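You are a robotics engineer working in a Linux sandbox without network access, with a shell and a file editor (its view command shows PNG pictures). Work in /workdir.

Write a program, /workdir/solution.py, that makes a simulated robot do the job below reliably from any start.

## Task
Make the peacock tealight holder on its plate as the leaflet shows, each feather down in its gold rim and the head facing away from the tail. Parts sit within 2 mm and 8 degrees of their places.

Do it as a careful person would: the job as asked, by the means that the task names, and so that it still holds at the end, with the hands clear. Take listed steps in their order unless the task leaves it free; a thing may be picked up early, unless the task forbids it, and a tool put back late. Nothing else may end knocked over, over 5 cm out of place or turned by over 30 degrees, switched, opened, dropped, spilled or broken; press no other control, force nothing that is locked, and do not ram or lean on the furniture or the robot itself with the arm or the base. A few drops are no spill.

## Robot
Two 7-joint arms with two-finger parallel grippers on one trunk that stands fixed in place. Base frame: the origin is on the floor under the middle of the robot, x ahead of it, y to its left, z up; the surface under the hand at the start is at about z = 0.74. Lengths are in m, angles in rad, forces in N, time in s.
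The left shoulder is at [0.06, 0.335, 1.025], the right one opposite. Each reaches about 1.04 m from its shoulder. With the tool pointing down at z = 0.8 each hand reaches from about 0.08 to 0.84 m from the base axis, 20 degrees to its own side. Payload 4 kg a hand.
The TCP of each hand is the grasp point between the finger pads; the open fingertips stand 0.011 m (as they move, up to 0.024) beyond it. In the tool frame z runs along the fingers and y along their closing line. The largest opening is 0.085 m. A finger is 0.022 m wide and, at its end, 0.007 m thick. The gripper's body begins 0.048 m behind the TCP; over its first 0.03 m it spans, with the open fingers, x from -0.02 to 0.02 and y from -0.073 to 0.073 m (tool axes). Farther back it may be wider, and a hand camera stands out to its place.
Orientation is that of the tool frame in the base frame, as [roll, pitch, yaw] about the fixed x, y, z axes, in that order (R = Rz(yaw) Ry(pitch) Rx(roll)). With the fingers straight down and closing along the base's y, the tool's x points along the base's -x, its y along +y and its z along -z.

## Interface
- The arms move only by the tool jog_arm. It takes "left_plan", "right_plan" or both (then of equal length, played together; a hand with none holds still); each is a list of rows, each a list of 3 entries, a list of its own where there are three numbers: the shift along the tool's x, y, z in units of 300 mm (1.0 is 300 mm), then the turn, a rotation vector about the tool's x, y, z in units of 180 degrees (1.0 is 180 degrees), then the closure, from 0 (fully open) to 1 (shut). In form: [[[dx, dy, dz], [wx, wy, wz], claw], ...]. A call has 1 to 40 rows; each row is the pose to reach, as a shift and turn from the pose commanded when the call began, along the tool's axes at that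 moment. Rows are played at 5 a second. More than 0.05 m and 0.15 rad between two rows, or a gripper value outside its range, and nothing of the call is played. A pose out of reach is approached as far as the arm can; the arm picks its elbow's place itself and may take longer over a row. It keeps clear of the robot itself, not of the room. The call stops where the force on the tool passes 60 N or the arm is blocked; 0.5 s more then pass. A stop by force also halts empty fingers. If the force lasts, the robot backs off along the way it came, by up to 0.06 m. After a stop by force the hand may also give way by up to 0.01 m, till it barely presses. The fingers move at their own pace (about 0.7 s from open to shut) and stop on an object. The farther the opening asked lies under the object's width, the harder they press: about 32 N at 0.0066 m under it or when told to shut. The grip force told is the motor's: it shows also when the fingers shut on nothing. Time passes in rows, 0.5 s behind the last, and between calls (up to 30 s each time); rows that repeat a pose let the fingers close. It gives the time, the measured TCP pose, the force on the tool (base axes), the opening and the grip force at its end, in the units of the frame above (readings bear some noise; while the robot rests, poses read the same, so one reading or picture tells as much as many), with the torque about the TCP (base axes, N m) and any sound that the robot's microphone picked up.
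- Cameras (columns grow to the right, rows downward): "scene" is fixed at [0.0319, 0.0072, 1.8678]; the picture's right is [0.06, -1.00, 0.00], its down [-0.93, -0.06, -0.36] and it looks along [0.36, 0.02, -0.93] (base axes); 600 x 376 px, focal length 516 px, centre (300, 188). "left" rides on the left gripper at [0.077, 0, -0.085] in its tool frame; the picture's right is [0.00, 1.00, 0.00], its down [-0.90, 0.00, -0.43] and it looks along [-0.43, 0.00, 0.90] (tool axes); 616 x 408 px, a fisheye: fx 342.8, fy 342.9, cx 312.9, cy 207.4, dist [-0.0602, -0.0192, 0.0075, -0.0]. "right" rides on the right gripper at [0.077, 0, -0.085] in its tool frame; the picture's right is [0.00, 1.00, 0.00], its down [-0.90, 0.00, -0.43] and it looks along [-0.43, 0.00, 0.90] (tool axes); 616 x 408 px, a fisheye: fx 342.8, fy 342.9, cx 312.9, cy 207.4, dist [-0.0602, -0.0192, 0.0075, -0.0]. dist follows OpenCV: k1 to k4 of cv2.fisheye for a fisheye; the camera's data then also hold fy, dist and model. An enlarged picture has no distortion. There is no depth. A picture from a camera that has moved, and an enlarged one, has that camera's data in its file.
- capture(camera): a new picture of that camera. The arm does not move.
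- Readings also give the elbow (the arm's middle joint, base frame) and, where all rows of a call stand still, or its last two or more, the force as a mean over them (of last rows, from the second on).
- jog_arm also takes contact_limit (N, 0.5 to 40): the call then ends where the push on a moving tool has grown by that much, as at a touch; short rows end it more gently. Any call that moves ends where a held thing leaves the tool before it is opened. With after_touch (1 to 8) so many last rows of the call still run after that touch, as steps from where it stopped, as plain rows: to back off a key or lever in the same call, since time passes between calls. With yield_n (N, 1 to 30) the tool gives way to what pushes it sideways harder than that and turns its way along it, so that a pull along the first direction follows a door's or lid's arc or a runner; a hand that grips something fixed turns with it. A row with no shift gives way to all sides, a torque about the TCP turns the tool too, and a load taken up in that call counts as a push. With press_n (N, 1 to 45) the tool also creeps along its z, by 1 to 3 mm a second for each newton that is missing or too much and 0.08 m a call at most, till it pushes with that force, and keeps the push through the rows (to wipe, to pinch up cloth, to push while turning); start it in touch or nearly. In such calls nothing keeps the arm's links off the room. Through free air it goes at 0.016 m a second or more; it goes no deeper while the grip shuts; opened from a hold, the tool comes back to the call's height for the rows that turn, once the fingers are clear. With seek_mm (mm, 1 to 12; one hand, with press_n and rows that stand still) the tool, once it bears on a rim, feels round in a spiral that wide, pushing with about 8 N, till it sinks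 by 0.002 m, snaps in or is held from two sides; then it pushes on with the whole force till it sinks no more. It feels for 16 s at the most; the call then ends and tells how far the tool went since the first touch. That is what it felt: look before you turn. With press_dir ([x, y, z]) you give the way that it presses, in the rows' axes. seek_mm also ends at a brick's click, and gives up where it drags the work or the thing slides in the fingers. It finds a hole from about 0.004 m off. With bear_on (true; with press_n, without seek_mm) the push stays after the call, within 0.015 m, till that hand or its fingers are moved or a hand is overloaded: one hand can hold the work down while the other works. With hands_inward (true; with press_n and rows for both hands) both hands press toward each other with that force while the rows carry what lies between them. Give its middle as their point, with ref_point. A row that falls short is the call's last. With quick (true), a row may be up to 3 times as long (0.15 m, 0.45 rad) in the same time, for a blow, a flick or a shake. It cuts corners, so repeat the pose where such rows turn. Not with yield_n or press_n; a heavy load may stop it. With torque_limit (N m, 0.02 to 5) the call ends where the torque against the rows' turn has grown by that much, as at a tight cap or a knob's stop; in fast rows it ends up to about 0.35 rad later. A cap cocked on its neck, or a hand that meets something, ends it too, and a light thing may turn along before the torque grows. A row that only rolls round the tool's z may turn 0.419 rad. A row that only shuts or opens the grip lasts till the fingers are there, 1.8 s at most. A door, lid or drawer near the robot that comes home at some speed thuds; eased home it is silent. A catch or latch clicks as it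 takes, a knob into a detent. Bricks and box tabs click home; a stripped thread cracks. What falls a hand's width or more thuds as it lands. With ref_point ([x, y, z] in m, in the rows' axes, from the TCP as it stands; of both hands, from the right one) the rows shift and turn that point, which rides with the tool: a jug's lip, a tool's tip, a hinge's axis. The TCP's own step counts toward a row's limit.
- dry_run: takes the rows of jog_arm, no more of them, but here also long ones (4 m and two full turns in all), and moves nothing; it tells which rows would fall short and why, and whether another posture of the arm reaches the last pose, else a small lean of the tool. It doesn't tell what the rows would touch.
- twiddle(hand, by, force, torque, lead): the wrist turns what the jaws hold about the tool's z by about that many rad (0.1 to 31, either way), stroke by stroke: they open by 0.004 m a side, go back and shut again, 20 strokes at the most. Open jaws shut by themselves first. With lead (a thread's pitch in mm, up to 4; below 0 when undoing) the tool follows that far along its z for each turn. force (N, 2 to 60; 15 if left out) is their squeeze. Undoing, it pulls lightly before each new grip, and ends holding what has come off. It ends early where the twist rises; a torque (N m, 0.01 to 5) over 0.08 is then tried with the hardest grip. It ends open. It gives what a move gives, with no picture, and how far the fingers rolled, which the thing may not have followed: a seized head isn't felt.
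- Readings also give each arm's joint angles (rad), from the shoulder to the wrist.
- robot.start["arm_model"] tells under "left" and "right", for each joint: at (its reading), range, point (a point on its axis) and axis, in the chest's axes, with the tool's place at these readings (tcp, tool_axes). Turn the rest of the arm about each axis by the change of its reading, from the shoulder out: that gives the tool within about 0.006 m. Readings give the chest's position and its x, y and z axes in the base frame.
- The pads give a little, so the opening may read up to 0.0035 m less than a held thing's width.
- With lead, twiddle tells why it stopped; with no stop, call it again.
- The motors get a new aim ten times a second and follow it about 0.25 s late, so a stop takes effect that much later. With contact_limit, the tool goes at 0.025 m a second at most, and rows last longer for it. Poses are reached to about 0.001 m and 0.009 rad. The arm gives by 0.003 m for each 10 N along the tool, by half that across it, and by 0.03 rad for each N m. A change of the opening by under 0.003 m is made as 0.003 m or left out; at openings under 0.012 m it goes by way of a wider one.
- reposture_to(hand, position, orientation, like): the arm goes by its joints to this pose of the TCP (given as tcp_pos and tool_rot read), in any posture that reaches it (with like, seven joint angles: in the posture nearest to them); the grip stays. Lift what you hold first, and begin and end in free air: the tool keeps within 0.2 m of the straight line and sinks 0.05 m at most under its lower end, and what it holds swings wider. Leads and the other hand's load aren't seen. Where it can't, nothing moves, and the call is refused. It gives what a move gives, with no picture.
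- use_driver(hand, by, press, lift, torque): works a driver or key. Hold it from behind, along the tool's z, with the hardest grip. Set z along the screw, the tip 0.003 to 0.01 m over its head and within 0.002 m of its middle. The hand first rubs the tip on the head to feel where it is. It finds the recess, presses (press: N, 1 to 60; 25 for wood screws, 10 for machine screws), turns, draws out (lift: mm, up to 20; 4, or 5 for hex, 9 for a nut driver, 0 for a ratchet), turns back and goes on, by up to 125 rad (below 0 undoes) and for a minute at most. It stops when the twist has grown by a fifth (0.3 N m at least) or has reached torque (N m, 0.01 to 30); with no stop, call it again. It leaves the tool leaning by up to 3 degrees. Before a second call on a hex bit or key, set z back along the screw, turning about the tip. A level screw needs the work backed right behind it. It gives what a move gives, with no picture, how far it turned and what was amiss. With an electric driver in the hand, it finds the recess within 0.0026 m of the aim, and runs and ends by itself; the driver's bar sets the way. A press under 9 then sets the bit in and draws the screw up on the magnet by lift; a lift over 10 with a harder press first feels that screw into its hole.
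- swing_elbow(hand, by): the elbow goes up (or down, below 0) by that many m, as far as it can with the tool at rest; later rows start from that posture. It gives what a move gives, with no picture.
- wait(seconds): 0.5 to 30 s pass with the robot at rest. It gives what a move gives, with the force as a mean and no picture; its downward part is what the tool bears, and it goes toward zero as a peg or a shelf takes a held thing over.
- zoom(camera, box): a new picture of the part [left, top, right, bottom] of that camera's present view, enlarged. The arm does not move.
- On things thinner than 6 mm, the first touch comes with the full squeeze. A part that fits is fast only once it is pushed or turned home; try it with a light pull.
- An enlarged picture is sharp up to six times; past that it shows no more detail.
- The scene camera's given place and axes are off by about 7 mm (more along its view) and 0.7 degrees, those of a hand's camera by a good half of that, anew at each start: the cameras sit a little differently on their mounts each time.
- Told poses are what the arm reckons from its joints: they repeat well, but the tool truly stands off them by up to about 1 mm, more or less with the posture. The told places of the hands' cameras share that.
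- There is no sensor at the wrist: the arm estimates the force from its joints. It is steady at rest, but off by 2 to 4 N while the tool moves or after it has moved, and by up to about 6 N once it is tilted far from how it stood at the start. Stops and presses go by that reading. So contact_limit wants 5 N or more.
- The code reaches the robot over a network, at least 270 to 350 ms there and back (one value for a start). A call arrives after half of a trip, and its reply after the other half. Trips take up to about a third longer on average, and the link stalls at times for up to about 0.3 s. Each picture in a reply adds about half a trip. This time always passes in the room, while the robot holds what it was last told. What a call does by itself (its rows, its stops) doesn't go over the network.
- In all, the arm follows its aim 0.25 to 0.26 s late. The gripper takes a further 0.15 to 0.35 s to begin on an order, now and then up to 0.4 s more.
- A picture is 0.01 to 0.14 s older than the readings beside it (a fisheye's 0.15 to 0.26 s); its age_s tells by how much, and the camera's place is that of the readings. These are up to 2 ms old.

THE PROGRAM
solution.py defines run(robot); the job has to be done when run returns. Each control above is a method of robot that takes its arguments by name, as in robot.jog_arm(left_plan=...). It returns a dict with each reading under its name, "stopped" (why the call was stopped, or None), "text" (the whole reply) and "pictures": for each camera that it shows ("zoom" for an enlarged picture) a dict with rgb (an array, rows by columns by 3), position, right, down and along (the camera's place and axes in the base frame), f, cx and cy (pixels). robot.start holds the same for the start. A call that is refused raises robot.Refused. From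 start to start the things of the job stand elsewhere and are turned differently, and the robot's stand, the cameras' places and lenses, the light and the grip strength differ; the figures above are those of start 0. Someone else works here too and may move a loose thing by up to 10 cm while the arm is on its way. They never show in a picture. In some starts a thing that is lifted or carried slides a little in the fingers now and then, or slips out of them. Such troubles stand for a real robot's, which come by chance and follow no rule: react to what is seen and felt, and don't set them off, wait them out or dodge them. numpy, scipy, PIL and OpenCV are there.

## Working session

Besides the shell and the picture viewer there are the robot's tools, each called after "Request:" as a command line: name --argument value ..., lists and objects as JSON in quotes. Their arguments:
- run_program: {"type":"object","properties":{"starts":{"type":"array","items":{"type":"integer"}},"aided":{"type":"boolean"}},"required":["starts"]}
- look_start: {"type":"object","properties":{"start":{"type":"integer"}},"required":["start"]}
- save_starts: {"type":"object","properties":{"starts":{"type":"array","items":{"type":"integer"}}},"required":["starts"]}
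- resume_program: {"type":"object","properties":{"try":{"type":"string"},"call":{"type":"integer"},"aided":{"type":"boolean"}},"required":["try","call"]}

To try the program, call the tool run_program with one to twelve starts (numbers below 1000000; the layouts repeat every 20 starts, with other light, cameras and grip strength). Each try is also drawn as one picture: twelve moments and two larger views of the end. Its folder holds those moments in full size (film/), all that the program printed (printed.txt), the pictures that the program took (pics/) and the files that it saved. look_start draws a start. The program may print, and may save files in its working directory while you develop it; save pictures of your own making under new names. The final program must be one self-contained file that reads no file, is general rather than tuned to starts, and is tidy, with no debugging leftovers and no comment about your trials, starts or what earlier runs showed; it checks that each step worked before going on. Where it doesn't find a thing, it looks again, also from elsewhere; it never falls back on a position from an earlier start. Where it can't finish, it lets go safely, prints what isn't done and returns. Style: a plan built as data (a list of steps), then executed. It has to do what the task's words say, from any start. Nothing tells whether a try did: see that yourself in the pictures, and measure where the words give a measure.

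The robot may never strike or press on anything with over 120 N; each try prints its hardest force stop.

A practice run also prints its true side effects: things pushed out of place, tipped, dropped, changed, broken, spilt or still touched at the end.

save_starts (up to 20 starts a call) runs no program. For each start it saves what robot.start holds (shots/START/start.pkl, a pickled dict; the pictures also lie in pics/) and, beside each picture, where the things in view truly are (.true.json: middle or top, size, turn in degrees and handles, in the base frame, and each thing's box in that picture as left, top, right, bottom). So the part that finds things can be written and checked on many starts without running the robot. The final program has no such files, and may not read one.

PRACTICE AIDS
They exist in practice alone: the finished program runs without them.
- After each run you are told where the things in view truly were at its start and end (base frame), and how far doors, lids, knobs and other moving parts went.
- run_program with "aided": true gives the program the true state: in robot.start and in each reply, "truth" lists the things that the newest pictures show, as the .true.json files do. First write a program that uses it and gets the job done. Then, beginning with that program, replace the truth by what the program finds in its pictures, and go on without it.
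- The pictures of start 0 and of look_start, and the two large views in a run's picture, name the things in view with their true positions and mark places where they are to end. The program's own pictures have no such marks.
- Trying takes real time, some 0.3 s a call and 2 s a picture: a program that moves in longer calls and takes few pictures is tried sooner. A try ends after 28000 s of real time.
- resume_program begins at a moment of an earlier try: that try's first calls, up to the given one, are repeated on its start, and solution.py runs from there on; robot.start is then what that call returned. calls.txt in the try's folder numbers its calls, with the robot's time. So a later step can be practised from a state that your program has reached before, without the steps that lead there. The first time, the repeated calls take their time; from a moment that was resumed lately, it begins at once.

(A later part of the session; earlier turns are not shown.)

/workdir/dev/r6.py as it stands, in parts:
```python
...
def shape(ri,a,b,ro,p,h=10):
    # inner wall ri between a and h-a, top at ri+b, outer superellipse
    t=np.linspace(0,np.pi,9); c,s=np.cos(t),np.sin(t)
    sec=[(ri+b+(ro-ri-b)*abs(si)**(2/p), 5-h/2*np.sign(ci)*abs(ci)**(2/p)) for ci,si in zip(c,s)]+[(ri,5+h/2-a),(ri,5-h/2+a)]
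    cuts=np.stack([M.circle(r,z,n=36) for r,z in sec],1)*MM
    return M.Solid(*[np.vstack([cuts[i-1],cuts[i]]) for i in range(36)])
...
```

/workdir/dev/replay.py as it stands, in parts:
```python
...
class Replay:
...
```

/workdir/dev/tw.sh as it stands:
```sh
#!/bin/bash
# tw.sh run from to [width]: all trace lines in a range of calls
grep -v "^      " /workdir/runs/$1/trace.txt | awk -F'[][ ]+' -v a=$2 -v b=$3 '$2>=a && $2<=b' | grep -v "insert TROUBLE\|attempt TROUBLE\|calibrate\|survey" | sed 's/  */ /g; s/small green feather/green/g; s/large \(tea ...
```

```bash
cd /workdir; cat src/80_builder.py | head -420
```

```text
# ---------------------------------------------------------------- doing the work

LOOKOUT_HEIGHT = 1.09
PARKING = {"left": (0.33, 0.52), "right": (0.33, -0.58)}
LOOKOUTS = {"left": ((0.30, 0.33), (0.52, 0.33), (0.52, 0.06), (0.30, 0.06)),
            "right": ((0.30, -0.44), (0.52, -0.44), (0.52, -0.18), (0.30, -0.18))}
TOUCH = 7.0             # N
SQUEEZE = 9 * MM        # how far under a part's width the fingers are told to close
ATTEMPTS = 16


class Builder:
    """Moves one arm at a time while the other is parked."""

    def __init__(self, robot):
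        self.arms = [Arm(robot, side) for side in ("left", "right")]
        self.world = World()
        self.picks = defaultdict(list)  # slot -> the tool's poses at which a part was taken for it
        self.puzzle = np.zeros(3)       # where a close look last failed; the next one there is from another side

    # ---- moving

    def travel(self, arm, goal):
        for other in self.arms:
            if other is not arm:
                self.park(other)
        self.arm = arm
        self.follow(arm, goal)

    def park(self, arm):
        x, y = PARKING[arm.side]
        goal = tool_down((x, max(y, arm.chain.wall + 0.08), LOOKOUT_HEIGHT), -np.sign(y) * np.pi / 2)
        if span(arm.aim[:3, 3] - goal[:3, 3]) > 0.01:
            self.follow(arm, goal)

    def follow(self, arm, goal):
        """Takes the arm to the pose; where that fails, the next try goes another way or to another pose."""
        try:
            for T, joints in route(arm, goal, self.world.relief()):
                if not (arm.glide(T) if joints is None else arm.hop(T, joints)):
                    raise Trouble(f"the {arm.side} arm was stopped on its way: {arm.stopped or 'it fell short'}")
            arm.snags = 0
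        except Trouble:
            self.check_load(arm)
            arm.snags += 1
            arm.chain.shunned += [joints for joints in [arm.chain.solve(goal)] if joints is not None]
            arm.raise_elbow()
            raise

    def by_turn(self):
        """The arms, the one at work first."""
        return sorted(self.arms, key=lambda arm: arm is not self.arm)

    # ---- getting to know the table

    def look_around(self):
        """Wide views of the whole table."""
        views = []
        for arm in self.by_turn():
            for x, y in LOOKOUTS[arm.side]:
                poses = (tool_down((x, y, LOOKOUT_HEIGHT), np.pi + swing) for swing in (0, 0.3, -0.3, 0.6, -0.6))
                lookout = next(filter(arm.chain.reaches, poses), None)
                if lookout is not None:
                    self.travel(arm, lookout)
                    arm.set_opening(FULL_OPENING)
                    views.append(arm.look())
        return views

    def survey(self, views):
        """Finds the furniture, the plate and the loose things anew."""
        world = self.world
        world.find_furniture(views)
        for arm in self.arms:
            arm.chain.wall = moved(world.mat, (0, -MAT_HALF[1] - WALL_BEYOND_MAT, 0))[1]
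        if not world.find_plate(views):
            raise Trouble("the plate was not found")
        world.things = [thing for thing in world.things if thing.pose is not None]
        for view in views:
            world.notice(view)

    def get_ready(self):
        """Surveys the table and calibrates both hand cameras."""
        world = self.world
        for arm in self.arms:
            arm.glide(raised(arm.aim, max(LOOKOUT_HEIGHT - arm.aim[2, 3], 0)))
        views = balanced(self.look_around(), WORK_AREA + UP * world.felt)
        world.find_furniture(views)
        views = balanced(views, moved(world.mat, FELT.points))
        self.survey(views)
        heights = {arm: self.calibrate(arm) for arm in self.by_turn()}
        world.plate[2, 3] = np.mean(list(heights.values()))
        world.table = world.plate[2, 3] - PLATE_THICKNESS - MAT_THICKNESS
        for arm, height in heights.items():
            arm.lens.lift += world.plate[2, 3] - height
        world.find_furniture(views)
        for thing in [thing for thing in world.things if thing.kind is HEAD]:
            if thing in world.things:
                self.examine(thing)

    def calibrate(self, arm):
        """Calibrates an arm's camera on the plate; gives the height of the plate as that arm has it."""
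        world, views = self.world, []
        for side, slant in ((2.0, (0.3, 0)), (np.pi, (0.15, 0)), (-2.0, (0.3, 0))):
            middle = moved(world.plate, (0.025, 0, 0))
            poses = viewpoints(arm, middle, [slant], 0.28, world.relief(), side)
            if poses:
                self.travel(arm, poses[0])
                views.append(arm.look(middle, 0.15))
        if len(views) < 2:
            raise Trouble(f"the {arm.side} arm cannot look at the plate")
        plate, misfit = calibrate(arm.lens, views, arm.look(arm.aim[:3, 3], 0.085), world.plate)
        if misfit > 6:
            raise Trouble("the views of the plate do not agree")
        world.plate = raised(plate, world.plate[2, 3] - plate[2, 3])
        return plate[2, 3]

    def track_plate(self, views, reach=5 * MM, unseen=False, covered=()):
        """Brings the plate's pose up to date; says whether it is about where it was, or unseen if too little of it shows.

        Two views also tell how far off the camera's height is, and are corrected for that.
        """
        world, load = self.world, self.arm.load

        def hidden(view):
            held = [moved(view.tool @ load.pose, piece) for piece in load.kind.pieces] if load else []
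            return view.gripper() | view.cover([*held, *covered, *world.seated_bodies()], 0.6 * MM / view.cell)

        give = (reach, reach, 2 * MM if len(views) > 1 else 1e-5, 1e-4, 1e-4, reach / 0.7)
        fit = align(PLATE_EDGES, "shine", views, world.plate, reach, give, hidden, exact=False)
        if fit.expected < 25:
            return unseen
        if fit.support > 0.55:
            error = world.plate[2, 3] - fit.pose[2, 3]
            world.plate = raised(fit.pose, error)
            for view in views:
                view.told, view.tool = raised(view.told, error), raised(view.tool, error)
        return fit.support > 0.55

    def refind_plate(self, arm):
        """Looks for a plate that has been moved, from above its last place."""
        world = self.world
        for side in (np.pi, np.pi / 2, -np.pi / 2):
            poses = viewpoints(arm, moved(world.plate, (0.025, 0, 0)), [(0.15, 0)], 0.33, world.relief(), side)
            if not poses:
                continue
            self.travel(arm, poses[0])
            wide = arm.look()
            if world.find_plate([wide]) and self.track_plate([arm.look(moved(world.plate, (0.025, 0, 0)), 0.15)], 10 * MM):
                world.things = [thing for thing in world.things if not world.on_plate(thing.place)]
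                return
        raise Trouble("the plate was lost from sight")

    def look_closely(self, point, radius, slants=((0.48, 0.26), (0.12, -0.26)), side=None):
        """Views of a spot from two angles, taken by whichever arm can get there."""
        relief, distance = self.world.relief(), max(0.21, 0.13 + 1.4 * radius)
        for tilts, arm in product(((0.0,), (0.3, -0.3, 0.6, -0.6)), self.by_turn()):
            poses = viewpoints(arm, point, slants, distance, relief, side, tilts)
            if poses:
                views = []
                for T in poses:
                    self.travel(arm, T)
                    arm.set_opening(FULL_OPENING)
                    views.append(arm.look(point, radius))
                return views
        raise Trouble("a spot cannot be looked at")

    # ---- finding parts

    def examine(self, thing):
        """Looks closely at a loose thing; gives what is there, with its pose, or None."""
        world, kind = self.world, thing.kind
        side = heading(self.arm.aim[:3, 0]) + 2.1 if span((thing.place - self.puzzle)[:2]) < 0.03 else None
        views = self.look_closely(thing.place, kind.radius + (0.04 if thing.pose is None else 0.025), side=side)
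        found = None
        if thing.pose is not None:
            fit = fit_part(world, kind, views, thing.pose, 3 * MM)
            if fit.support > 0.85 * thing.support:
                found = Thing(kind, moved(fit.pose, kind.middle), fit.pose, support=fit.support)
        found = found or identify(world, views, thing)
        world.forget(thing)
        world.notice(self.arm.look())
        if found is None:
            self.puzzle = thing.place
            return None
        world.add(found)
        if found.kind.form == "feather":
            T = face_up(found, views)
            if T is None:
                side = heading(found.pose[:3, 2])
                T = face_up(found, self.look_closely(found.place, 0.04, [(0.6, 0)], side))
            if T is None:
                raise Trouble("the side with the gem could not be told")
            found.pose = T
        elif found.kind.is_ring and found.pose[2, 2] < 0:
            found.pose = turned_over(found.kind, found.pose)
        found.pose = levelled(world, found.kind, found.pose)
        return found

    def find(self, slot):
        """A part for the slot, freshly looked at; it may turn out to be seated already."""
        world, kind = self.world, slot.kind
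        for _ in range(2):
            for _ in range(8):
                options = [thing for thing in world.things
                           if thing.kind is kind or thing.pose is None and thing.kind.colour == kind.colour]
                if not options:
                    break
                best = min(options, key=lambda thing: (
                    thing.kind is not kind, not world.on_plate(thing.place), thing.failures,
                    thing.pose is None and thing.sightings < 2, span(thing.place - self.arm.aim[:3, 3])))
                found = self.is_at(slot, best) and self.inspect(slot, best) or self.examine(best)
                if found and found.kind is kind:
                    found.failures = best.failures
                    return found
            self.survey(self.look_around())
            self.refind_plate(self.arm)
        raise Trouble(f"no {kind.name} was found")

    def is_at(self, slot, thing):
        return span((thing.place - moved(self.seat(slot), slot.kind.middle))[:2]) < 0.8 * slot.kind.radius

    def examine_neighbours(self, thing):
        for other in list(self.world.things):
            close = span((other.place - thing.place)[:2]) < thing.kind.radius + other.kind.radius + 25 * MM
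            if close and other.pose is None and other.kind in PARTS and other in self.world.things:
                self.examine(other)

    # ---- picking up

    def seat(self, slot):
        """Where the slot's part belongs, in the base frame."""
        follows = self.world.seated[slot.holder][:2, 3] / 2 if slot.holder else (0, 0)
        return self.world.plate @ shift(*follows) @ slot.seat

    def target(self, slot):
        """Where the hand has to bring the slot's part."""
        return raised(self.seat(slot), slot.drop)

    def choose_grasp(self, thing, slot):
        """An arm and a grasp, if possible one that also seats the part; twice None if there is none."""
        relief, seat, options = self.world.relief(without=thing), self.target(slot), []
        tried = [tool[:3, 2] for tool in self.picks[slot] if span((tool[:3, 3] - thing.place)[:2]) < 0.035]
        seating, moving = grasps(thing, seat, relief, tried)
        for candidates in (seating[:60], moving):
            for grasp, arm in product(candidates, self.arms):
                if options and grasp.cost > options[0][2].cost + 1:
                    break
                if not can_pick(arm, thing, grasp, relief):
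                    continue
                tools = [thing.pose @ grasp.tool]
                if grasp.seats:
                    tools.append(seating_pose(arm, Load(thing.kind, grasp, inv(grasp.settled)), seat, relief))
                if tools[-1] is not None:
                    wrist = [arm.joints[6]] + [arm.chain.solve(T)[6] for T in tools]
                    options.append((grasp.cost + 0.1 * np.abs(np.diff(wrist)).sum() + 0.5 * (arm is not self.arm), arm, grasp))
            if options:
                return min(options, key=lambda option: option[0])[1:]
        return None, None

    def drag(self, thing):
        """Draws a feather that the fingers cannot get round into the open, with their tips on top of it."""
        for arm in self.by_turn():
            poses = thing.kind.form == "feather" and dragging_poses(arm, thing, self.world)
            if poses:
                self.travel(arm, raised(poses[0], 0.02))
                arm.set_opening(DRAG_OPENING)
                arm.glide(raised(poses[0], -2 * MM), pace=1.5 * MM, contact_limit=5.0)
                way = (poses[1] - poses[0])[:3, 3]
                arm.glide(shift(*way) @ arm.aim, pace=2 * MM, press_n=5.0)
                arm.glide(raised(arm.aim, 0.03), pace=0.01)
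                thing.place, thing.pose = thing.place + way, shift(*way) @ thing.pose
                return
        raise Trouble(f"no grasp was found for the {thing.kind.name}")

    def topple(self, thing):
        """Pushes a feather that lies on its flank over, gem up; says whether there was room for that."""
        for arm in self.by_turn():
            poses = toppling_poses(arm, thing, self.world)
            if poses:
                self.travel(arm, raised(poses[0], 0.025))
                arm.set_opening(DRAG_OPENING)
                if arm.glide(poses[0], pace=4 * MM, rest=1, contact_limit=TOUCH):
                    arm.glide(poses[1], pace=2 * MM, contact_limit=TOUCH)
                arm.glide(raised(arm.aim, 0.03), pace=0.01)
                thing.place, thing.pose = thing.place + 0.6 * (poses[1] - poses[0])[:3, 3], None
                return True
        return False

    def nudge(self, thing):
        """Frees a bangle that has caught on the post's edge; gripped there, it would clamp the post."""
        for arm in self.by_turn():
            poses = nudging_poses(arm, thing, self.world.plate, self.world.relief(without=thing))
            if poses:
                self.travel(arm, raised(poses[0], 0.02))
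                arm.set_opening(DRAG_OPENING)
                arm.glide(poses[0], pace=3 * MM, contact_limit=TOUCH)
                if not arm.glide(poses[1], pace=1 * MM, rest=1, contact_limit=TOUCH):
                    arm.glide(shift(*poses[1][:2, 3] - arm.aim[:2, 3]) @ arm.aim, pace=1 * MM, rest=3, press_n=5.0)
                arm.glide(raised(arm.aim, 0.03), pace=0.01)
                return
        raise Trouble(f"the {thing.kind.name} on the post cannot be reached")

    def pick(self, arm, thing, grasp):
        world, kind, width = self.world, thing.kind, grasp.hold.width
        back = standoff(kind, grasp)
        self.travel(arm, backed(thing.pose @ grasp.tool, back))
        arm.set_opening(width + 2 * grasp.gap)
        fit = fit_part(world, kind, [arm.look(thing.place, kind.radius + 0.015)], thing.pose, 5 * MM, give=SLIDING)
        if fit.support < CONVINCING:
            raise Trouble(f"the {kind.name} is no longer where it was")
        tool = fit.pose @ grasp.tool
        arm.glide(backed(tool, back - 12 * MM))
        reached = arm.glide(tool, pace=3 * MM, contact_limit=TOUCH)
        if reached:
            arm.set_opening(width - SQUEEZE)
            if arm.stopped:
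                arm.glide(arm.aim, rest=1)
        if not reached or not (arm.gripping and arm.opening < width + 3.5 * MM):
            arm.set_opening(width + 2 * grasp.gap)
            arm.glide(backed(arm.aim, back))
            raise Trouble(f"the fingers did not close on the {kind.name}")
        missed = inv(arm.tcp) @ fit.pose @ grasp.tool
        held = shift(missed[0, 3], 0, missed[2, 3]) @ inv(grasp.settled)
        arm.load = Load(kind, grasp, held, held)
        world.forget(thing)
        if grasp.seats:
            seen = measure_load(arm.load, arm.look(thing.place, 0.06), search=True)
            if seen.support > CERTAIN:
                arm.load.pose = arm.load.taken = seen.pose
        below = world.relief().gap(moved(fit.pose, kind.body), WIDE)
        arm.glide(raised(arm.aim, 22 * MM - min(below, 0)), pace=0.01)
        self.check_load(arm)

    def check_load(self, arm):
        """Makes sure that the hand still holds its part; if not, notes where that fell."""
        load = arm.load
        if load and arm.stopped:
            arm.glide(arm.aim, rest=2)
        if load and not arm.gripping:
            arm.load = None
            place = moved(arm.tcp @ load.pose, load.kind.middle)
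            self.world.things.append(Thing(load.kind, np.r_[place[:2], self.world.ground(place) + 7 * MM], sightings=2))
            raise Trouble(f"the {load.kind.name} slipped out of the fingers")

    def watch_load(self, arm, slot):
        """Takes a picture round the held part and measures how it sits in the fingers."""
        load = arm.load
        view = arm.look(moved(arm.aim @ load.pose, load.kind.middle), 0.06)
        seen = measure_load(load, view, 0.0 if slot.drop else self.world.plate[2, 3] + slot.entry + 1.5 * MM)
        slid = moved(seen.pose, load.kind.middle) - moved(load.taken, load.kind.middle)
        if seen.support < CONVINCING or abs(slid[0]) > 1 * MM:
            arm.glide(raised(arm.aim, 0.015), pace=0.005)
            self.check_load(arm)
            raise Trouble(f"the {load.kind.name} has moved in the fingers")
        load.pose = seen.pose
        return view

    # ---- putting down

    def line_up(self, arm, slot, height):
        """Brings the held part to a height over its seat; says whether the plate was seen where it should be."""
        for n, tolerance in enumerate(np.array([0.3, 0.45, 0.55, 0.65, 0.75]) * MM):
            view = self.watch_load(arm, slot)
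            if not self.track_plate([view], (2.5 if n else 5) * MM, unseen=n > 0):
                return False
            part, seat = view.tool @ arm.load.pose, self.target(slot)
            if slot.kind.form == "round":
                seat = pose(upright(part)[:3, :3], seat[:3, 3])
            goal = raised(seat, height)
            off = untwist(inv(goal) @ part)
            if span(off[:2]) < tolerance and abs(off[2]) < 1.5 * MM and span(off[3:]) < 1.5 * DEG:
                break
            arm.glide(goal @ inv(part) @ arm.aim, pace=0.01, rest=1)
            self.check_load(arm)
        return True

    def insert(self, arm, slot):
        """Lowers the held part into its seat; says whether it got there."""
        world, depth = self.world, slot.entry - slot.seat[2, 3] - slot.drop
        for _ in range(4):
            tool = seating_pose(arm, arm.load, self.target(slot), world.relief(), -0.5 * MM)
            if tool is None:
                return False
            self.travel(arm, raised(tool, depth + 25 * MM))
            if not self.line_up(arm, slot, depth + 3 * MM):
                arm.glide(raised(arm.aim, 0.04))
                self.refind_plate(arm)
                continue
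            height = (arm.tcp @ arm.load.pose)[2, 3] - self.target(slot)[2, 3]
            arm.glide(raised(arm.aim, -height - 0.3 * MM), pace=1.2 * MM, contact_limit=TOUCH)
            self.check_load(arm)
            if (arm.tcp @ arm.load.pose)[2, 3] - self.target(slot)[2, 3] < max(1.5 * MM, depth - 6 * MM):
                return True
            arm.glide(raised(arm.aim, 0.02), pace=0.005)
        return False

    def let_go(self, arm):
        """Opens the fingers a little and draws them clear; gives the part as a loose thing."""
        load, arm.load = arm.load, None
        T = arm.tcp @ load.pose
        if load.kind.is_ring:
            arm.set_opening(load.grasp.hold.width - 2 * MM, rest=4)     # it springs back round before it falls
        arm.set_opening(load.grasp.hold.width + 2 * load.kind.gaps[-1])
        level = angle_between(T[:3, 2], UP) < 15 * DEG
        if not level:
            arm.glide(drawn_aside(arm.aim), pace=0.004)
        arm.glide(backed(arm.aim, standoff(load.kind, load.grasp)), pace=0.01)
        thing = Thing(load.kind, moved(T, load.kind.middle), T if level else None, sightings=2)
        self.world.things.append(thing)
        return thing

    def lay_down(self, arm, slot):
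        """Lays the held part on the felt, as nearly upright as the hand can, where an arm can take it on."""
        world, seat = self.world, self.seat(slot)

        def reaches(other, point):
            return any(other.chain.reaches(tool_down(point + 0.03 * UP, side)) for side in (2.0, -2.0))

        spots = free_spots(world, slot.kind, seat[:3, 3])
```

```bash
cd /workdir; sed -n '420,520p' src/80_builder.py; cat src/90_run.py; cat src/50_world.py
```

```text
        spots = free_spots(world, slot.kind, seat[:3, 3])
        placers = [other for other in self.arms if reaches(other, seat[:3, 3])] or self.arms
        handy = [spot for spot in spots if any(reaches(other, spot) for other in placers)]
        tool = laying_pose(arm, handy[:8], world.relief())
        if tool is None:
            tool = laying_pose(arm, spots, world.relief())
        if tool is None:
            raise Trouble(f"no place was found to lay the {slot.kind.name} down")
        self.travel(arm, raised(tool, 0.03))
        arm.glide(raised(tool, 8 * MM), pace=0.005, contact_limit=TOUCH)
        arm.glide(tool, pace=1.5 * MM, contact_limit=TOUCH)
        self.check_load(arm)
        self.let_go(arm)

    # ---- checking

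    def inspect(self, slot, thing=None):
        """Looks at the slot; gives the part that is there, if any, and notes it as seated or as loose."""
        world, kind = self.world, slot.kind
        world.seated.pop(slot, None)
        for _ in range(2):
            views = self.look_closely(moved(self.seat(slot), kind.middle), 0.065)
            if self.track_plate(views, covered=[moved(self.seat(slot), kind.body)]):
                break
            self.refind_plate(self.arm)
        fit = fit_seated(world, slot, views, self.seat(slot))
        found = Thing(kind, moved(fit.pose, kind.middle), fit.pose, support=fit.support)
        if fit.support > CONVINCING and kind.form == "feather":
            found.pose = face_up(found, views)
        if fit.support <= CONVINCING or found.pose is None:
            return None
        world.forget(thing)
        world.add(found)
        if slot.holds(inv(world.plate) @ found.pose):
            world.forget(found)
            world.seated[slot] = inv(world.plate) @ found.pose
        return found

    def review(self):
        """Checks that everything seated so far, and not covered by a later part, is still in its place."""
        world = self.world
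        self.refind_plate(self.arm)
        views = self.look_closely(moved(world.plate, (0.025, 0, 0.01)), 0.14, ((0.4, 0.2), (0.2, -0.2)))
        self.track_plate(views)
        for slot in list(world.seated):
            covered = any(span((other.seat - slot.seat)[:2, 3]) < 1 * MM and other.seat[2, 3] > slot.seat[2, 3]
                          for other in world.seated)
            if not covered:
                fit = fit_seated(world, slot, views, world.plate @ world.seated[slot])
                if fit.support < CONVINCING or not slot.holds(inv(world.plate) @ fit.pose):
                    self.inspect(slot)

    # ---- one step

    def attempt(self, slot):
        """Takes a part and seats it, or does what makes that possible in the next attempt."""
        thing = self.find(slot)
        if slot in self.world.seated:
            return
        if slot.kind.is_ring and self.is_at(slot, thing):
            self.nudge(thing)
            return
        self.examine_neighbours(thing)
        thing.failures += 1
        if slot.kind.form == "feather" and abs(thing.pose[2, 2]) < 0.25 and thing.failures % 2 and self.topple(thing):
            return
        arm, grasp = self.choose_grasp(thing, slot)
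        if grasp is None:
            self.drag(thing)
            return
        self.picks[slot].append(thing.pose @ grasp.tool)
        self.pick(arm, thing, grasp)
        if grasp.seats and self.insert(arm, slot):
            self.inspect(slot, self.let_go(arm))
        else:
            self.lay_down(arm, slot)

    def free_hands(self, slot):
        """Puts down whatever a hand still holds."""
        for arm in self.arms:
            try:
                self.check_load(arm)
                if arm.load:
                    self.lay_down(arm, slot)
            except Trouble:
                if arm.load:
                    drop = self.world.relief().gap(moved(arm.tcp, arm.extent()), NEAR)
                    arm.glide(raised(arm.aim, -drop), pace=0.004, contact_limit=TOUCH)
                    self.let_go(arm)


def persist(action, what):
    """Tries an action a few times; says whether it went through."""
    for _ in range(3):
        try:
            action()
            return True
        except Trouble as trouble:
            print(f"{what}: {trouble}")
    return False


def execute(builder, plan):
    """Works on the first step that is not done, until a last look finds all of them done."""
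    seated, attempts = builder.world.seated, dict.fromkeys(plan, 0)
    while len(seated) < len(plan):
        slot = next(slot for slot in plan if slot not in seated)
        attempts[slot] += 1
        if attempts[slot] > ATTEMPTS:
            return
        try:
            builder.attempt(slot)
        except Trouble as trouble:
            print(f"{slot}: {trouble}")
            builder.free_hands(slot)
        if len(seated) == len(plan):
            persist(builder.review, "the last look")


def run(robot):
    builder = Builder(robot)
    if persist(builder.get_ready, "the survey"):
        execute(builder, PLAN)
    for arm in builder.by_turn():
        persist(lambda: builder.park(arm), "parking")
    undone = [str(slot) for slot in PLAN if slot not in builder.world.seated]
    print("Not done: " + "; ".join(undone) if undone else "The peacock tealight holder is finished.")
# ---------------------------------------------------------------- what is on the table

MAT_HALF = np.array([0.150, 0.350])
LEAFLET_HALF, LEAFLET_LENGTH, LEAFLET_LEAN = 0.21, 0.305, 30 * DEG
LEAFLET = Solid(moved(turn("y", LEAFLET_LEAN), lattice((0,), (-LEAFLET_HALF, LEAFLET_HALF), (0.004, LEAFLET_LENGTH))))
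FELT = Solid(lattice(*[(3 * MM - half, half - 3 * MM) for half in MAT_HALF], (0,)))
AREA = (np.array([0.0, -1.0]), np.array([1.15, 0.9]))
WORK_AREA = lattice((0.33, 0.56), (-0.32, 0.22), (0,))
WALL_BEYOND_MAT, TABLE_BEFORE_MAT = 0.28, 0.045


@dataclass(eq=False)
class Thing:
    """A loose thing; its pose is known once it has been looked at closely."""
    kind: Kind
    place: np.ndarray
    pose: np.ndarray = None
    distance: float = 0.0       # from how near it has been seen
    sightings: int = 1
    support: float = 0.8        # how well its pose fitted the pictures
    failures: int = 0


def rectangle(x0, x1, y0, y1):
    return lattice((x0, x1), (y0, y1), (0,))


def match(overhead, evidence, patches, yaws):
    """The level pose at which weighted patches best match the evidence, and the score out of 1."""
    half = int(max(np.linalg.norm(points[:, :2], axis=1).max() for points, _ in patches) / overhead.cell) + 1
    padded = np.pad(evidence * overhead.seen, half).astype(np.float32)
    best = (-1.0, None)
    for yaw in yaws:
        template = np.zeros((2 * half + 1,) * 2, np.float32)
        for points, weight in patches:
            corners = moved(turn("z", yaw), points)[:, :2] / overhead.cell + half
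            cv2.fillConvexPoly(template, cv2.convexHull(np.round(corners * 16).astype(np.int32)), weight, shift=4)
        _, score, _, at = cv2.minMaxLoc(cv2.matchTemplate(padded, template / np.abs(template).sum(), cv2.TM_CCORR))
        if score > best[0]:
            best = (score, pose(None, overhead.place(at)) @ turn("z", yaw))
    return best[1], best[0]


def recognise(view, colour, contour, level):
    """The loose thing that a patch of colour may be, or None."""
    hull = cv2.convexHull(contour)
    middle, sides, _ = cv2.minAreaRect((view.on_level(hull[:, 0], level)[:, :2] / MM).astype(np.float32))
    short, long = np.sort(sides) + view.cell / MM
    inside = cv2.fillConvexPoly(np.zeros(view.raw.shape[:2], np.uint8), hull, 1) > 0
    own = inside & (view.map(colour) > 0.5)
    filled, light = own.sum() / inside.sum(), np.percentile(view.tone[2][own], 30)
    if colour == "gold":
        kind = None if long < 36 or long > 90 or short < 18 else CUP if filled > 0.6 else GOLD_BANGLE
    elif colour == "white":
        kind = TEALIGHT if 28 < long < 50 and short > 18 and filled > 0.7 else None
    elif colour == "purple":
        kind = PURPLE_BANGLE if long > 35 else None
    elif colour == "wood":
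        kind = STAND if 18 < long < 38 and short > 14 and filled > 0.7 and light > -0.9 else None
    elif colour == "blue" and (long > 48 or light < -1.5):
        kind = HEAD if 18 < long < 130 else None
    else:
        kind = {"green": GREEN, "teal": TEAL, "blue": BLUE}[colour] if 12 < long < 80 and short > 7 else None
    place = np.r_[np.array(middle) * MM, level]
    return kind and Thing(kind, place, distance=span(place - view.eye))


class Relief:
    """The height of whatever stands on each spot of the table."""
    CELL = 1 * MM

    def __init__(self, table, bodies):
        heights = np.full(np.round((AREA[1] - AREA[0]) / self.CELL).astype(int)[::-1], table, np.float32)
        for body in sorted(bodies, key=lambda body: body[:, 2].max()):
            corners = np.round((body[:, :2] - AREA[0]) / self.CELL * 16).astype(np.int32)
            cv2.fillConvexPoly(heights, cv2.convexHull(corners), float(body[:, 2].max()), shift=4)
        self.layers = {0: heights}

    def gap(self, points, margin):
        """How far the lowest of the points (last but one axis) stays above the things within a margin of it."""
        cells = round(margin / self.CELL)
        if cells not in self.layers:
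            self.layers[cells] = cv2.dilate(self.layers[0], np.ones((2 * cells + 1,) * 2))
        return (points[..., 2] - sample(self.layers[cells], (points[..., :2] - AREA[0]) / self.CELL)).min(-1)


class World:
    """What the cameras have found so far."""

    def __init__(self):
        self.table = TABLE_GUESS
        self.plate = self.mat = self.leaflet = None
        self.things = []
        self.seated = {}        # slot -> pose in the plate's frame

    @property
    def felt(self):
        return self.table + MAT_THICKNESS

    def on_plate(self, point):
        outline = cv2.convexHull(PLATE_OUTLINE[:, :2].astype(np.float32))
        return cv2.pointPolygonTest(outline, moved(inv(self.plate), point)[:2].tolist(), False) > 0

    def forget(self, thing):
        self.things = [other for other in self.things if other is not thing]

    def add(self, thing):
        """Notes an examined thing in place of the earlier sightings of it."""
        body = cv2.convexHull(self.body_of(thing)[:, :2].astype(np.float32))
        self.things = [other for other in self.things if other.kind.colour != thing.kind.colour
                       or cv2.pointPolygonTest(body, other.place[:2].tolist(), True) < -8 * MM] + [thing]

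    def ground(self, point):
        """The height of the table, mat or plate under a point."""
        if self.on_plate(point):
            return self.plate[2, 3]
        return self.felt if (np.abs(moved(inv(self.mat), point)[:2]) < MAT_HALF + 5 * MM).all() else self.table

    def body_of(self, thing):
        if thing.pose is not None:
            return moved(thing.pose, thing.kind.body)
        return thing.place * (1, 1, 0) + circle(thing.kind.radius, self.ground(thing.place) + np.ptp(thing.kind.body[:, 2]) + 2 * MM)

    def seated_bodies(self, but=None):
        return [moved(self.plate @ T, slot.kind.body) for slot, T in self.seated.items() if slot is not but]

    def leaflet_body(self):
        foot = rectangle(-0.004, 0.19, -LEAFLET_HALF - 0.004, LEAFLET_HALF + 0.004)
        top = LEAFLET.points[LEAFLET.points[:, 2] > 0.1] * (1, 1.03, 1.03)
        return moved(self.leaflet, np.vstack([foot, top]))

    def relief(self, without=None):
        """The obstacles, leaving out one loose thing; before the survey, anything may be as tall as the leaflet."""
        if self.plate is None:
            return Relief(self.table + LEAFLET_LENGTH * np.cos(LEAFLET_LEAN), [])
        bodies = [moved(self.mat, rectangle(*(np.outer(MAT_HALF + 1 * MM, (-1, 1)).ravel()))), moved(self.plate, PLATE_OUTLINE)]
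        bodies += [moved(self.plate, body) for body in PLATE_FITTINGS] + self.seated_bodies()
        bodies += [self.body_of(thing) for thing in self.things if without is None or not (
            thing is without or thing.pose is None and span((thing.place - without.place)[:2]) < 0.7 * without.kind.radius)]
        bodies += [moved(self.mat, rectangle(-1, 1, -1.5, -MAT_HALF[1] - WALL_BEYOND_MAT) + UP)]
        if self.leaflet is not None:
            side = LEAFLET_HALF + 3 * MM
            for rise in np.arange(0.01, LEAFLET_LENGTH * np.cos(LEAFLET_LEAN) + 0.02, 0.01):
                strip = rectangle((rise - 0.01) * np.tan(LEAFLET_LEAN) - 6 * MM, 0.2, -side, side)
                bodies.append(moved(self.leaflet, strip + UP * rise))
        return Relief(self.table, bodies)

    def blind(self, view):
        """The pixels in which the table cannot be seen."""
        if self.leaflet is None:
            return view.gripper()
        return view.gripper() | view.cover([self.leaflet_body()], 2)

    def fixtures(self, view, colour, but=None):
        """The pixels where that colour belongs to the plate or to what is already seated on it."""
        bodies = [moved(self.plate @ T, slot.kind.body) for slot, T in self.seated.items()
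                  if slot is not but and (slot.kind.colour == colour or colour in ("gold", "white"))]
        if colour in ("gold", "white"):
            bodies += [moved(self.plate, body) for body in PLATE_FITTINGS]
        if colour == "wood":
            felt = view.cover([moved(self.mat, FELT.points * (0.97, 0.985, 1))])
            return ~felt | view.cover([moved(self.plate, PLATE_OUTLINE * 1.05)])
        return view.cover(bodies, 2.0 * MM / view.cell + 1)

    def find_plate(self, views):
        """Finds the plate roughly, by its red outline; says whether it did."""
        overhead = Overhead(views, self.blind, *AREA, self.felt + PLATE_THICKNESS, 4 * MM)
        evidence = overhead.map("red") - np.maximum(overhead.map("felt"), overhead.map("wood"))
        plate, score = match(overhead, evidence, [(PLATE_OUTLINE * 1.2, -1.0), (PLATE_OUTLINE, 1.0)], np.arange(0, 360, 4) * DEG)
        if score > 0.35:
            self.plate = plate
        return score > 0.35

    def find_furniture(self, views):
        """Finds the mat and the leaflet."""
        overhead = Overhead(views, View.gripper, *AREA, self.felt, 3 * MM)
        wood, (x, y) = overhead.map("wood"), MAT_HALF
        patches = [(rectangle(-x - 0.03, x + 0.03, -y - 0.03, y + 0.03), -1.0), (rectangle(-x, x, -y, y), 1.0),
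                   (rectangle(0.03 - x, x - 0.03, 0.03 - y, y - 0.03), 0.1)]
        mat, score = match(overhead, 1 - 2 * wood, patches, np.arange(-45, 46, 1.5) * DEG)
        if score < 0.4:
            raise Trouble("the mat was not found")
        self.mat = align(FELT, "felt", views, mat, 8 * MM, SLIDING, View.gripper).pose

        on_mat = (np.abs(moved(inv(self.mat), overhead.points)[..., :2]) < MAT_HALF + 3 * MM).all(-1)
        near = np.linalg.norm(overhead.points - self.mat[:3, 3], axis=2) < 0.5
        evidence = ((1 - wood) * ramp(overhead.tone[2], -0.3, 0.4) - wood) * (near & ~on_mat)
        y = LEAFLET_HALF
        patches = [(rectangle(-0.025, 0.05, -y - 0.06, y + 0.06), -1.0), (rectangle(0, 0.05, -y, y), 1.0)]
        leaflet, score = match(overhead, evidence, patches, heading(self.mat[:3, 0]) + np.arange(-45, 46, 1.5) * DEG)
        if score < 0.45:
            raise Trouble("the leaflet was not found")
        self.leaflet = align(LEAFLET, "paper", views, raised(leaflet, -MAT_THICKNESS), 20 * MM, SLIDING, View.gripper).pose

    def sightings(self, view, colour, but=None):
        """The things of a colour that a view shows whole, each with its contour."""
        blind, found = self.blind(view), []
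        edge = cv2.dilate(blind.astype(np.uint8), disc(2)) > 0
        for contour in view.blobs(colour, ~blind & ~self.fixtures(view, colour, but)):
            if not view.contains(contour).all() or sample(edge, contour).mean() > 0.15:
                continue
            rough = view.on_level(contour.mean(0), self.felt)
            if (np.abs(moved(inv(self.mat), rough)[:2]) < MAT_HALF + 0.24).all():
                thing = recognise(view, colour, contour, self.ground(rough) + 7 * MM)
                found += [(thing, contour)] if thing else []
        return found

    def same(self, view, old, new, contour):
        """Whether a new sighting is of a thing that is already known."""
        slack = 0.015 * new.distance + 3 * MM
        if old.pose is None:
            return span((new.place - old.place)[:2]) < 0.6 * max(old.kind.radius, new.kind.radius) + slack
        outline = cv2.convexHull(view.project(self.body_of(old)).astype(np.float32))
        return cv2.pointPolygonTest(outline, contour.mean(0).tolist(), True) > -slack * view.f / new.distance

    def notice(self, view):
        """Brings the list of loose things up to date with a view."""
        blind = cv2.dilate(self.blind(view).astype(np.uint8), disc(0.02 / view.cell)) > 0
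        missed = []
        for thing in self.things:
            rim = view.project(thing.place + circle(thing.kind.radius + 0.015, n=8))
            if span(thing.place - view.eye) < 0.32 and view.contains(rim).all() and not sample(blind, rim).any():
                spot = view.cover([self.body_of(thing)])
                faint = np.maximum(view.map(thing.kind.colour), view.map("white"))[spot].mean() < 0.15      # glare is white
                if faint or thing.kind is STAND and thing.sightings < 2:
                    missed.append(thing)
        for colour in ("green", "teal", "blue", "purple", "gold", "white", "wood"):
            for new, contour in self.sightings(view, colour):
                twins = [old for old in self.things if old.kind.colour == colour and self.same(view, old, new, contour)]
                if not twins:
                    self.things.append(new)
                    continue
                old = min(twins, key=lambda old: span(new.place - old.place))
                old.sightings += 1
                missed = [thing for thing in missed if thing is not old]
                if old.pose is None and new.distance < old.distance:
                    old.kind, old.place, old.distance = new.kind, new.place, new.distance
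        self.things = [thing for thing in self.things if thing not in missed]
```

```bash
cd /workdir; ls; ls runs 2>/dev/null | tail -20; ls dev; cat dev/rec.py; cat dev/trace.py
```

```text
build.sh
dev
ov.py
pics
runs
shots
solution.py
src
start0
025_start3
025_start6
026_start11
026_start16
026_start2
026_start3
026_start5
026_start9
027_start121
027_start125
027_start128
027_start130
027_start133
027_start134
028_start137
028_start138
028_start139
028_start140
028_start144
028_start146
_all.py
at.py
ba.py
base0.py
cal.pkl
cal0.pkl
chk.py
chk2.py
collect.py
dbg.py
e.py
e1.py
e2.py
e3.py
e4.py
e5.py
e6.py
ed.py
ex.py
exp1.py
exp2.py
exp3.py
exp4.py
exp5.py
feathers.pkl
fing.py
geo.py
geo2.py
geo3.py
groups.pkl
h1.py
head.pkl
inhand.pkl
lg.py
lib.py
mont.py
n1.py
off.py
p1.py
p2.py
p3.py
p4.py
parts.pkl
pg.py
pg2.py
pg3.py
q1.py
q2.py
q3.py
q4.py
q5.py
q6.py
q7.py
r1.py
r2.py
r3.py
r4.py
r5.py
r6.py
r7.py
r8.py
rec.py
replay.py
s1.py
s2.py
s3.pkl
s3.py
s4.py
sheet.py
short.py
stats.py
sv.py
t1.py
t10.py
t11.py
t12.py
t13.py
t14.py
t15.py
t16.py
t17.py
t18.py
t19.py
t2.py
t20.py
t21.py
t22.py
t23.py
t24.py
t25.py
t26.py
t27.py
t28.py
t29.py
t3.py
t30.py
t31.py
t32.py
t33.py
t34.py
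t35.py
t36.py
t37.py
t38.py
t39.py
t4.py
t5.py
t6.py
t7.py
t8.py
t9.py
tr.sh
trace.py
tv.sh
tw.sh
v1.py
v2.py
x3.sh
"""rec.py run...: replays tries with their own program and stores light records of all align calls in runs/X/aligns.pkl"""
import sys, importlib.util, pickle; sys.path.insert(0,'/workdir/dev')
from replay import *
def record(run):
    spec = importlib.util.spec_from_file_location('old', f'/workdir/runs/{run}/solution.py'); M = importlib.util.module_from_spec(spec); sys.modules['old']=M; spec.loader.exec_module(M); M.REPLAY = True
    R = Replay(run); A = []; B = []; f = M.align; pic = R.picture
    R.picture = lambda i: dict(pic(i), index=i)
    def g(*a, **k):
        r = f(*a, **k); m = a[0]; w = B[0].world; arm = B[0].arm
        ms = [m, getattr(m, 'shape', None), getattr(getattr(m, 'shape', None), 'shape', None)]
        kind = [q.name for q in M.PARTS if any(x is y and x is not None for x in ms for y in (q.outline[0], q.shape, getattr(q, 'face', None)))]
        fr = sys._getframe(1); who = [fr.f_code.co_name]
        while fr.f_back and len(who) < 10: fr = fr.f_back; who.append(fr.f_code.co_name)
        A.append(dict(run=run, call=R.i, who=[n for n in who if n not in ('g', '<listcomp>', '<genexpr>', 'best_of', 'fit', 'align')], kind=kind[0] if kind else None, colour=a[1], start=a[3], reach=a[4], give=k.get('give', a[5] if len(a) > 5 else None),
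                      views=[(v.picture['index'], v.lens.mount, v.lens.grey, v.lens.lift, v.opening, v.distance) for v in a[2]], pose=r.pose, support=r.support, count=r.expected,
                      matrix=getattr(m, 'matrix', None), plate=w.plate, table=w.table, seated={str(s): T for s, T in w.seated.items()},
                      load=arm.load and (arm.load.kind.name, arm.load.pose, arm.load.grasp.hold.width)))
        return r
    M.align = g
    init = M.Builder.__init__
    def keep(s, r): init(s, r); B.append(s)
    M.Builder.__init__ = keep
    try: M.run(R)
    except End as e: print('replay:', e)
    pickle.dump(A, open(f'/workdir/runs/{run}/aligns.pkl', 'wb'))
RS = {}
def aligns(*runs): return [a for run in runs for a in pickle.load(open(f'/workdir/runs/{run}/aligns.pkl', 'rb'))]
def replay_of(a):
    if a['run'] not in RS: RS[a['run']] = Replay(a['run'])
    return RS[a['run']]
def views(M, a): return [M.View(replay_of(a).picture(i), M.Lens(m, g, l), o, d) for i, m, g, l, o, d in a['views']]
def kind_of(M, a): return next(k for k in M.PARTS if k.name == a['kind'])
def true_near(a, p):
    ts = replay_of(a).log[a['call']-1][2].get('truth') or []
    ts = ts.get('things') if isinstance(ts, dict) else ts
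    ts = [t for t in ts if (a['kind'] or 'plate').split()[-1] in t['name']]
    return min(ts, key=lambda t: np.linalg.norm(np.array(t['centre'])-p)) if ts else None
def draw(M, v, items, text='', gain=1.3, size=500, centre=None, half=None, mask=None):
    im = np.clip(255*(v.raw/255.)**(1/gain), 0, 255).astype(np.uint8)
    if mask is not None: im[mask] = im[mask]*0.7+(0, 0, 60)
    x0 = y0 = 0
    if centre is not None:
        c = np.round(v.project(centre)).astype(int); r = int(half/np.linalg.norm(centre-v.eye)*v.f)
        im = cv2.getRectSubPix(im, (2*r+1, 2*r+1), (float(c[0]), float(c[1]))); x0, y0 = c-r
    sc = size/im.shape[1]; im = cv2.resize(im, None, fx=sc, fy=sc, interpolation=cv2.INTER_CUBIC if sc > 1 else cv2.INTER_AREA)
    for (model, T), col in zip(items, ((0, 255, 255), (255, 255, 0), (255, 0, 255))):
        pts = model.outline(v, T)[0] if hasattr(model, 'outline') else model
        for p in (v.project(M.moved(T, pts))-(x0, y0)+.5)*sc-.5:
            if abs(p).max() < 5000: cv2.circle(im, tuple(np.round(p*16).astype(int)), 12, col, -1, cv2.LINE_AA, 4)
    cv2.putText(im, text, (3, 16), 0, 0.55, (255, 255, 255), 2)
    return im
if __name__ == '__main__':
    for run in sys.argv[1:]: record(run)


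# ---- development tracing (not part of the program)
import pickle, time, traceback, functools
np.set_printoptions(suppress=True, linewidth=220, precision=1)
LOG, LINES, CLOCK = [], [], [0.0]
def rpy(T): return np.r_[T[:3,3]*1000,np.degrees(Rotation.from_matrix(T[:3,:3]).as_euler('xyz'))]
def say(*a): LINES.append(f"[{len(LOG):4d} {CLOCK[0]:6.0f}] "+' '.join(str(x) for x in a))
class Recorder:
    def __init__(s, robot): s.robot, s.start, s.Refused = robot, robot.start, robot.Refused
    def __getattr__(s, name):
        def call(**k):
            try: r = getattr(s.robot, name)(**k)
            except s.robot.Refused as e:
                LOG.append((name, k, str(e))); say('REFUSED', name, e); raise
            q = dict(r); q['pictures'] = {c: {a: b for a, b in p.items() if a != 'rgb'} for c, p in r.get('pictures', {}).items()}
            LOG.append((name, k, q)); CLOCK[0] = r.get('time', CLOCK[0])
            if r.get('stopped'): say('STOPPED', name, r['stopped'])
            return r
        return call
def wrap(owner, name, show):
    f = owner[name] if isinstance(owner, dict) else getattr(owner, name)
    @functools.wraps(f)
    def g(*a, **k):
        t0 = time.process_time()
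        try: r = f(*a, **k)
        except Trouble as e:
            say(name, 'TROUBLE', e); raise
        try: m = show(r, *a, **k)
        except Exception as e: m = f'(trace error {e!r})'
        if m is not None: say(name, m, '(%.1fs)' % (time.process_time()-t0) if time.process_time()-t0 > 3 else '')
        return r
    if isinstance(owner, dict): owner[name] = g
    else: setattr(owner, name, g)
def th(t): return None if t is None else f"{t.kind.name} {rpy(t.pose) if t.pose is not None else t.place*1000} s{t.support:.2f} n{t.sightings}"
def gr(g): return f"w{g.hold.width*1000:.0f} gap{g.gap*1000:.1f} lean{lean(g.settled)/DEG:.0f} cost{g.cost:.1f} {rpy(g.tool)}"
G = globals()
_align = align
LAST = []
def align(*a, **k):
    f = _align(*a, **k); LAST.append((a[3], f)); del LAST[:-6]; return f
def lastfit(i): s, f = LAST[i]; return f"s{f.support:.2f}/{f.expected} d{rpy(inv(s)@f.pose)}"
wrap(Builder, 'survey', lambda r, b, v: f"plate {rpy(b.world.plate)} mat {rpy(b.world.mat)} leaflet {rpy(b.world.leaflet)} grey {[a.lens.grey for a in b.arms]}\n" + '\n'.join('      '+th(t) for t in b.world.things))
wrap(G, 'calibrate', lambda r, lens, *a: f"{rpy(r[0])} misfit {r[1]:.1f} mount {untwist(lens.mount)*1000}")
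wrap(Builder, 'examine', lambda r, b, t: f"{b.arm.side} {th(t)} -> {th(r)} " + (f"mid {r.place*1000} "+truth(r.place) if r else ''))
wrap(Builder, 'choose_grasp', lambda r, b, t, s: f"{r[0].side} {gr(r[1])} tool {rpy(t.pose@r[1].tool)}" if r[0] else 'none')
wrap(Builder, 'drag', lambda r, b, t: th(t))
wrap(Builder, 'pick', lambda r, b, a, t, g: f"opening {a.opening*1000:.1f} F {a.squeeze} load {rpy(inv(a.load.pose))}")
def truth(p, T=np.eye(4)):
    r = LOG[-1][2] if LOG and not isinstance(LOG[-1][2], str) else {}
    ts = r.get('truth'); ts = ts.get('things') if isinstance(ts, dict) else ts
    if not ts: return ''
    t = min(ts, key=lambda t: span(np.array(t['centre'])-p)+('plate' in t['name']))
    return f"TRUE {t['name'][:12]} {moved(inv(T),t['centre'])*1000} yaw{t['yaw']-heading(T[:3,0])/DEG:.0f} tilt{t['tilt']}"
def ml(r, l, v, *a, **k):
    m = moved(r.pose, l.kind.middle)
    return f"s{r.support:.2f} d{(m-moved(l.taken,l.kind.middle))[:2]*1000} yaw{untwist(inv(l.taken)@r.pose)[5]/DEG:.1f} mid {m*1000} " + truth(moved(v.tool, m), v.tool)
wrap(G, 'measure_load', ml)
wrap(Builder, 'track_plate', lambda r, b, *a, **k: f"{r} {lastfit(-1)}")
def lu(r, b, a, s, h): return f"{r} off {rpy(inv(b.target(s))@a.tcp@a.load.pose)} aim-tcp {(a.aim-a.tcp)[:3,3]*1000}"
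wrap(Builder, 'line_up', lu)
wrap(Builder, 'insert', lambda r, b, a, s: f"{r} off {rpy(inv(b.target(s))@a.tcp@a.load.pose)} force {a.force}")
wrap(Builder, 'topple', lambda r, b, t: f"{r} {th(t)}")
wrap(Builder, 'nudge', lambda r, b, t: th(t))
wrap(Builder, 'inspect', lambda r, b, s, t=None: f"{s}: {s in b.world.seated} " + (str(rpy(inv(b.world.plate@s.seat)@r.pose)) if r else 'NONE') + ' ' + ' '.join('%.2f' % f.support for _, f in LAST) + ' ' + truth(moved(b.seat(s), s.kind.middle), b.seat(s)))
wrap(Builder, 'lay_down', lambda r, b, a, s: th(b.world.things[-1]))
wrap(Builder, 'refind_plate', lambda r, b, a: rpy(b.world.plate))
wrap(Builder, 'review', lambda r, b: len(b.world.seated))
wrap(Builder, 'attempt', lambda r, b, s: f"==== {s} {s in b.world.seated}")
wrap(G, 'route', lambda r, a, g, rel: f"{a.side} {len(r)} legs" if len(r) > 3 else None)
_run = run
def run(robot):
    t0 = time.time()
    try: _run(Recorder(robot))
    except Exception:
        say(traceback.format_exc()); print(traceback.format_exc()[-1500:])
    finally:
        print('calls', len(LOG), 'sim', round(CLOCK[0]), 'cpu', round(time.process_time()), 'real', round(time.time()-t0))
        if 'REPLAY' not in G:
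            st = dict(robot.start); st.pop('pictures', None)
            pickle.dump(dict(start=st, log=LOG), open('log.pkl', 'wb'))
            open('trace.txt', 'w').write('\n'.join(LINES)+'\n')
```

```bash
cd /workdir/dev; cat at.py replay.py; ./tw.sh 028_start144 735 800 220; cat ../build.sh
```

```text
"""from at import *: M, B = at(run, call): the run's own program replayed up to a call"""
import sys, importlib.util; sys.path.insert(0,'/workdir/dev')
from replay import *
np.set_printoptions(precision=1,suppress=True,linewidth=200)
def at(run, call):
    spec = importlib.util.spec_from_file_location('old', f'/workdir/runs/{run}/solution.py'); M = importlib.util.module_from_spec(spec); sys.modules['old']=M; spec.loader.exec_module(M); M.REPLAY = True
    R = Replay(run, call); B = []
    init = M.Builder.__init__
    def keep(s, r): init(s, r); B.append(s)
    M.Builder.__init__ = keep
    try: M.run(R)
    except End as e: print('replay:', e)
    return M, B[0], R
if __name__ == '__main__':
    M, B, R = at(sys.argv[1], int(sys.argv[2]))
    for t in B.world.things: print(M.th(t))
"""replay(run, stop): runs the present program on a recorded try's replies."""
import sys, glob, os, pickle, cv2, numpy as np
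def build(extra=()):
    src = ''.join(open(f).read() for f in sorted(glob.glob('/workdir/src/*.py'))) + open('/workdir/dev/trace.py').read() + ''.join(open(f).read() for f in extra)
    open('/workdir/dev/_all.py', 'w').write(src + '\nREPLAY = True\n')
    sys.path.insert(0, '/workdir/dev'); import _all
    return _all
class End(BaseException): pass
class Replay:
    class Refused(Exception): pass
    def __init__(s, run, stop=10**9):
        D = pickle.load(open(f'/workdir/runs/{run}/log.pkl', 'rb')); s.start, s.log, s.i, s.stop = D['start'], D['log'], 0, stop
        files = sorted(glob.glob(f'/workdir/runs/{run}/pics/*_zoom.png'), key=lambda f: int(os.path.basename(f).split('_')[0]))
        s.files = dict(zip([i for i, l in enumerate(s.log) if l[0] == 'zoom'], files))
    def picture(s, i):
        return dict(s.log[i][2]['pictures']['zoom'], rgb=cv2.imread(s.files[i])[..., ::-1].copy())
    def __getattr__(s, name):
        def call(**k):
            if s.i >= min(s.stop, len(s.log)): raise End('end')
            n, kk, r = s.log[s.i]
            if n != name: raise End(f'diverged at {s.i}: {name} for {n}')
            if isinstance(r, str): s.i += 1; raise s.Refused(r)
            if n == 'zoom': r = dict(r, pictures={'zoom': s.picture(s.i)})
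            s.i += 1
            return r
        return call
[ 750 1518] tp True s0.88/375 d[ 4.9 1.9 0. 0. -0. 0.1] 
[ 750 1518] refind_plate [444.9 -74.1 763.3 0. -0. 0.1] 
[ 757 1532] ex right None 
[ 762 1541] ex right None 
[ 783 1601] tp True s0.88/374 d[ 5.2 -2. 0. 0. -0. 0.1] 
[ 783 1601] refind_plate [445.2 -74. 763.3 0. -0. 0.1] 
[ 790 1615] ex right None 
[ 795 1623] ex right None 
#!/bin/bash
# build.sh [extra files]: lib.py is the clean program, solution.py the program plus extras
cd /workdir; cat src/*.py > dev/lib.py; cat dev/lib.py "$@" > solution.py
```

```bash
cd /workdir/dev; cat > w1.py <<'EOF'
from replay import *
R=Replay('028_start144')
ims=[]
for i in (753,755,756):
    if i in R.files:
        im=cv2.imread(R.files[i]); print(i,im.shape)
        ims.append(cv2.resize(im,(500,int(500*im.shape[0]/im.shape[1]))))
h=max(i.shape[0] for i in ims)
cv2.imwrite('/workdir/pics/m.png',np.hstack([np.pad(i,((0,h-i.shape[0]),(0,0),(0,0))) for i in ims]))
EOF
python w1.py; grep -n "TROUBLE\|ex " ../runs/028_start144/trace.txt | tail -5; grep -n "examine" ../runs/028_start144/trace.txt | tail -8 | cut -c1-250
```

```text
753 (616, 616, 3)
755 (616, 616, 3)
756 (616, 616, 3)
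606:[1552   3532] attempt TROUBLE no tealight was found
630:[1628   3718] attempt TROUBLE no tealight was found
653:[1694   3883] attempt TROUBLE no tealight was found
676:[1765   4063] attempt TROUBLE no tealight was found
698:[1831   4226] attempt TROUBLE no tealight was found
655:[1706   3905] examine right tealight [180.8 131.3 747.3] s0.80 n1 -> None  
656:[1711   3915] examine right tealight [179.6 291.6 747.3] s0.80 n1 -> None  
665:[1739   3995] examine right tealight [ 527.3 -289.8  758.3] s0.80 n2 -> None  
666:[1744   4003] examine right tealight [179.1 133.5 747.3] s0.80 n1 -> None  
677:[1772   4076] examine right tealight [ 527.  -289.4  758.3] s0.80 n2 -> None  
678:[1777   4085] examine right tealight [178.9 135.1 747.3] s0.80 n1 -> None  
687:[1805   4158] examine right tealight [ 526.9 -290.2  758.3] s0.80 n2 -> None  
688:[1810   4167] examine right tealight [179.4 134.3 747.3] s0.80 n1 -> None  
```

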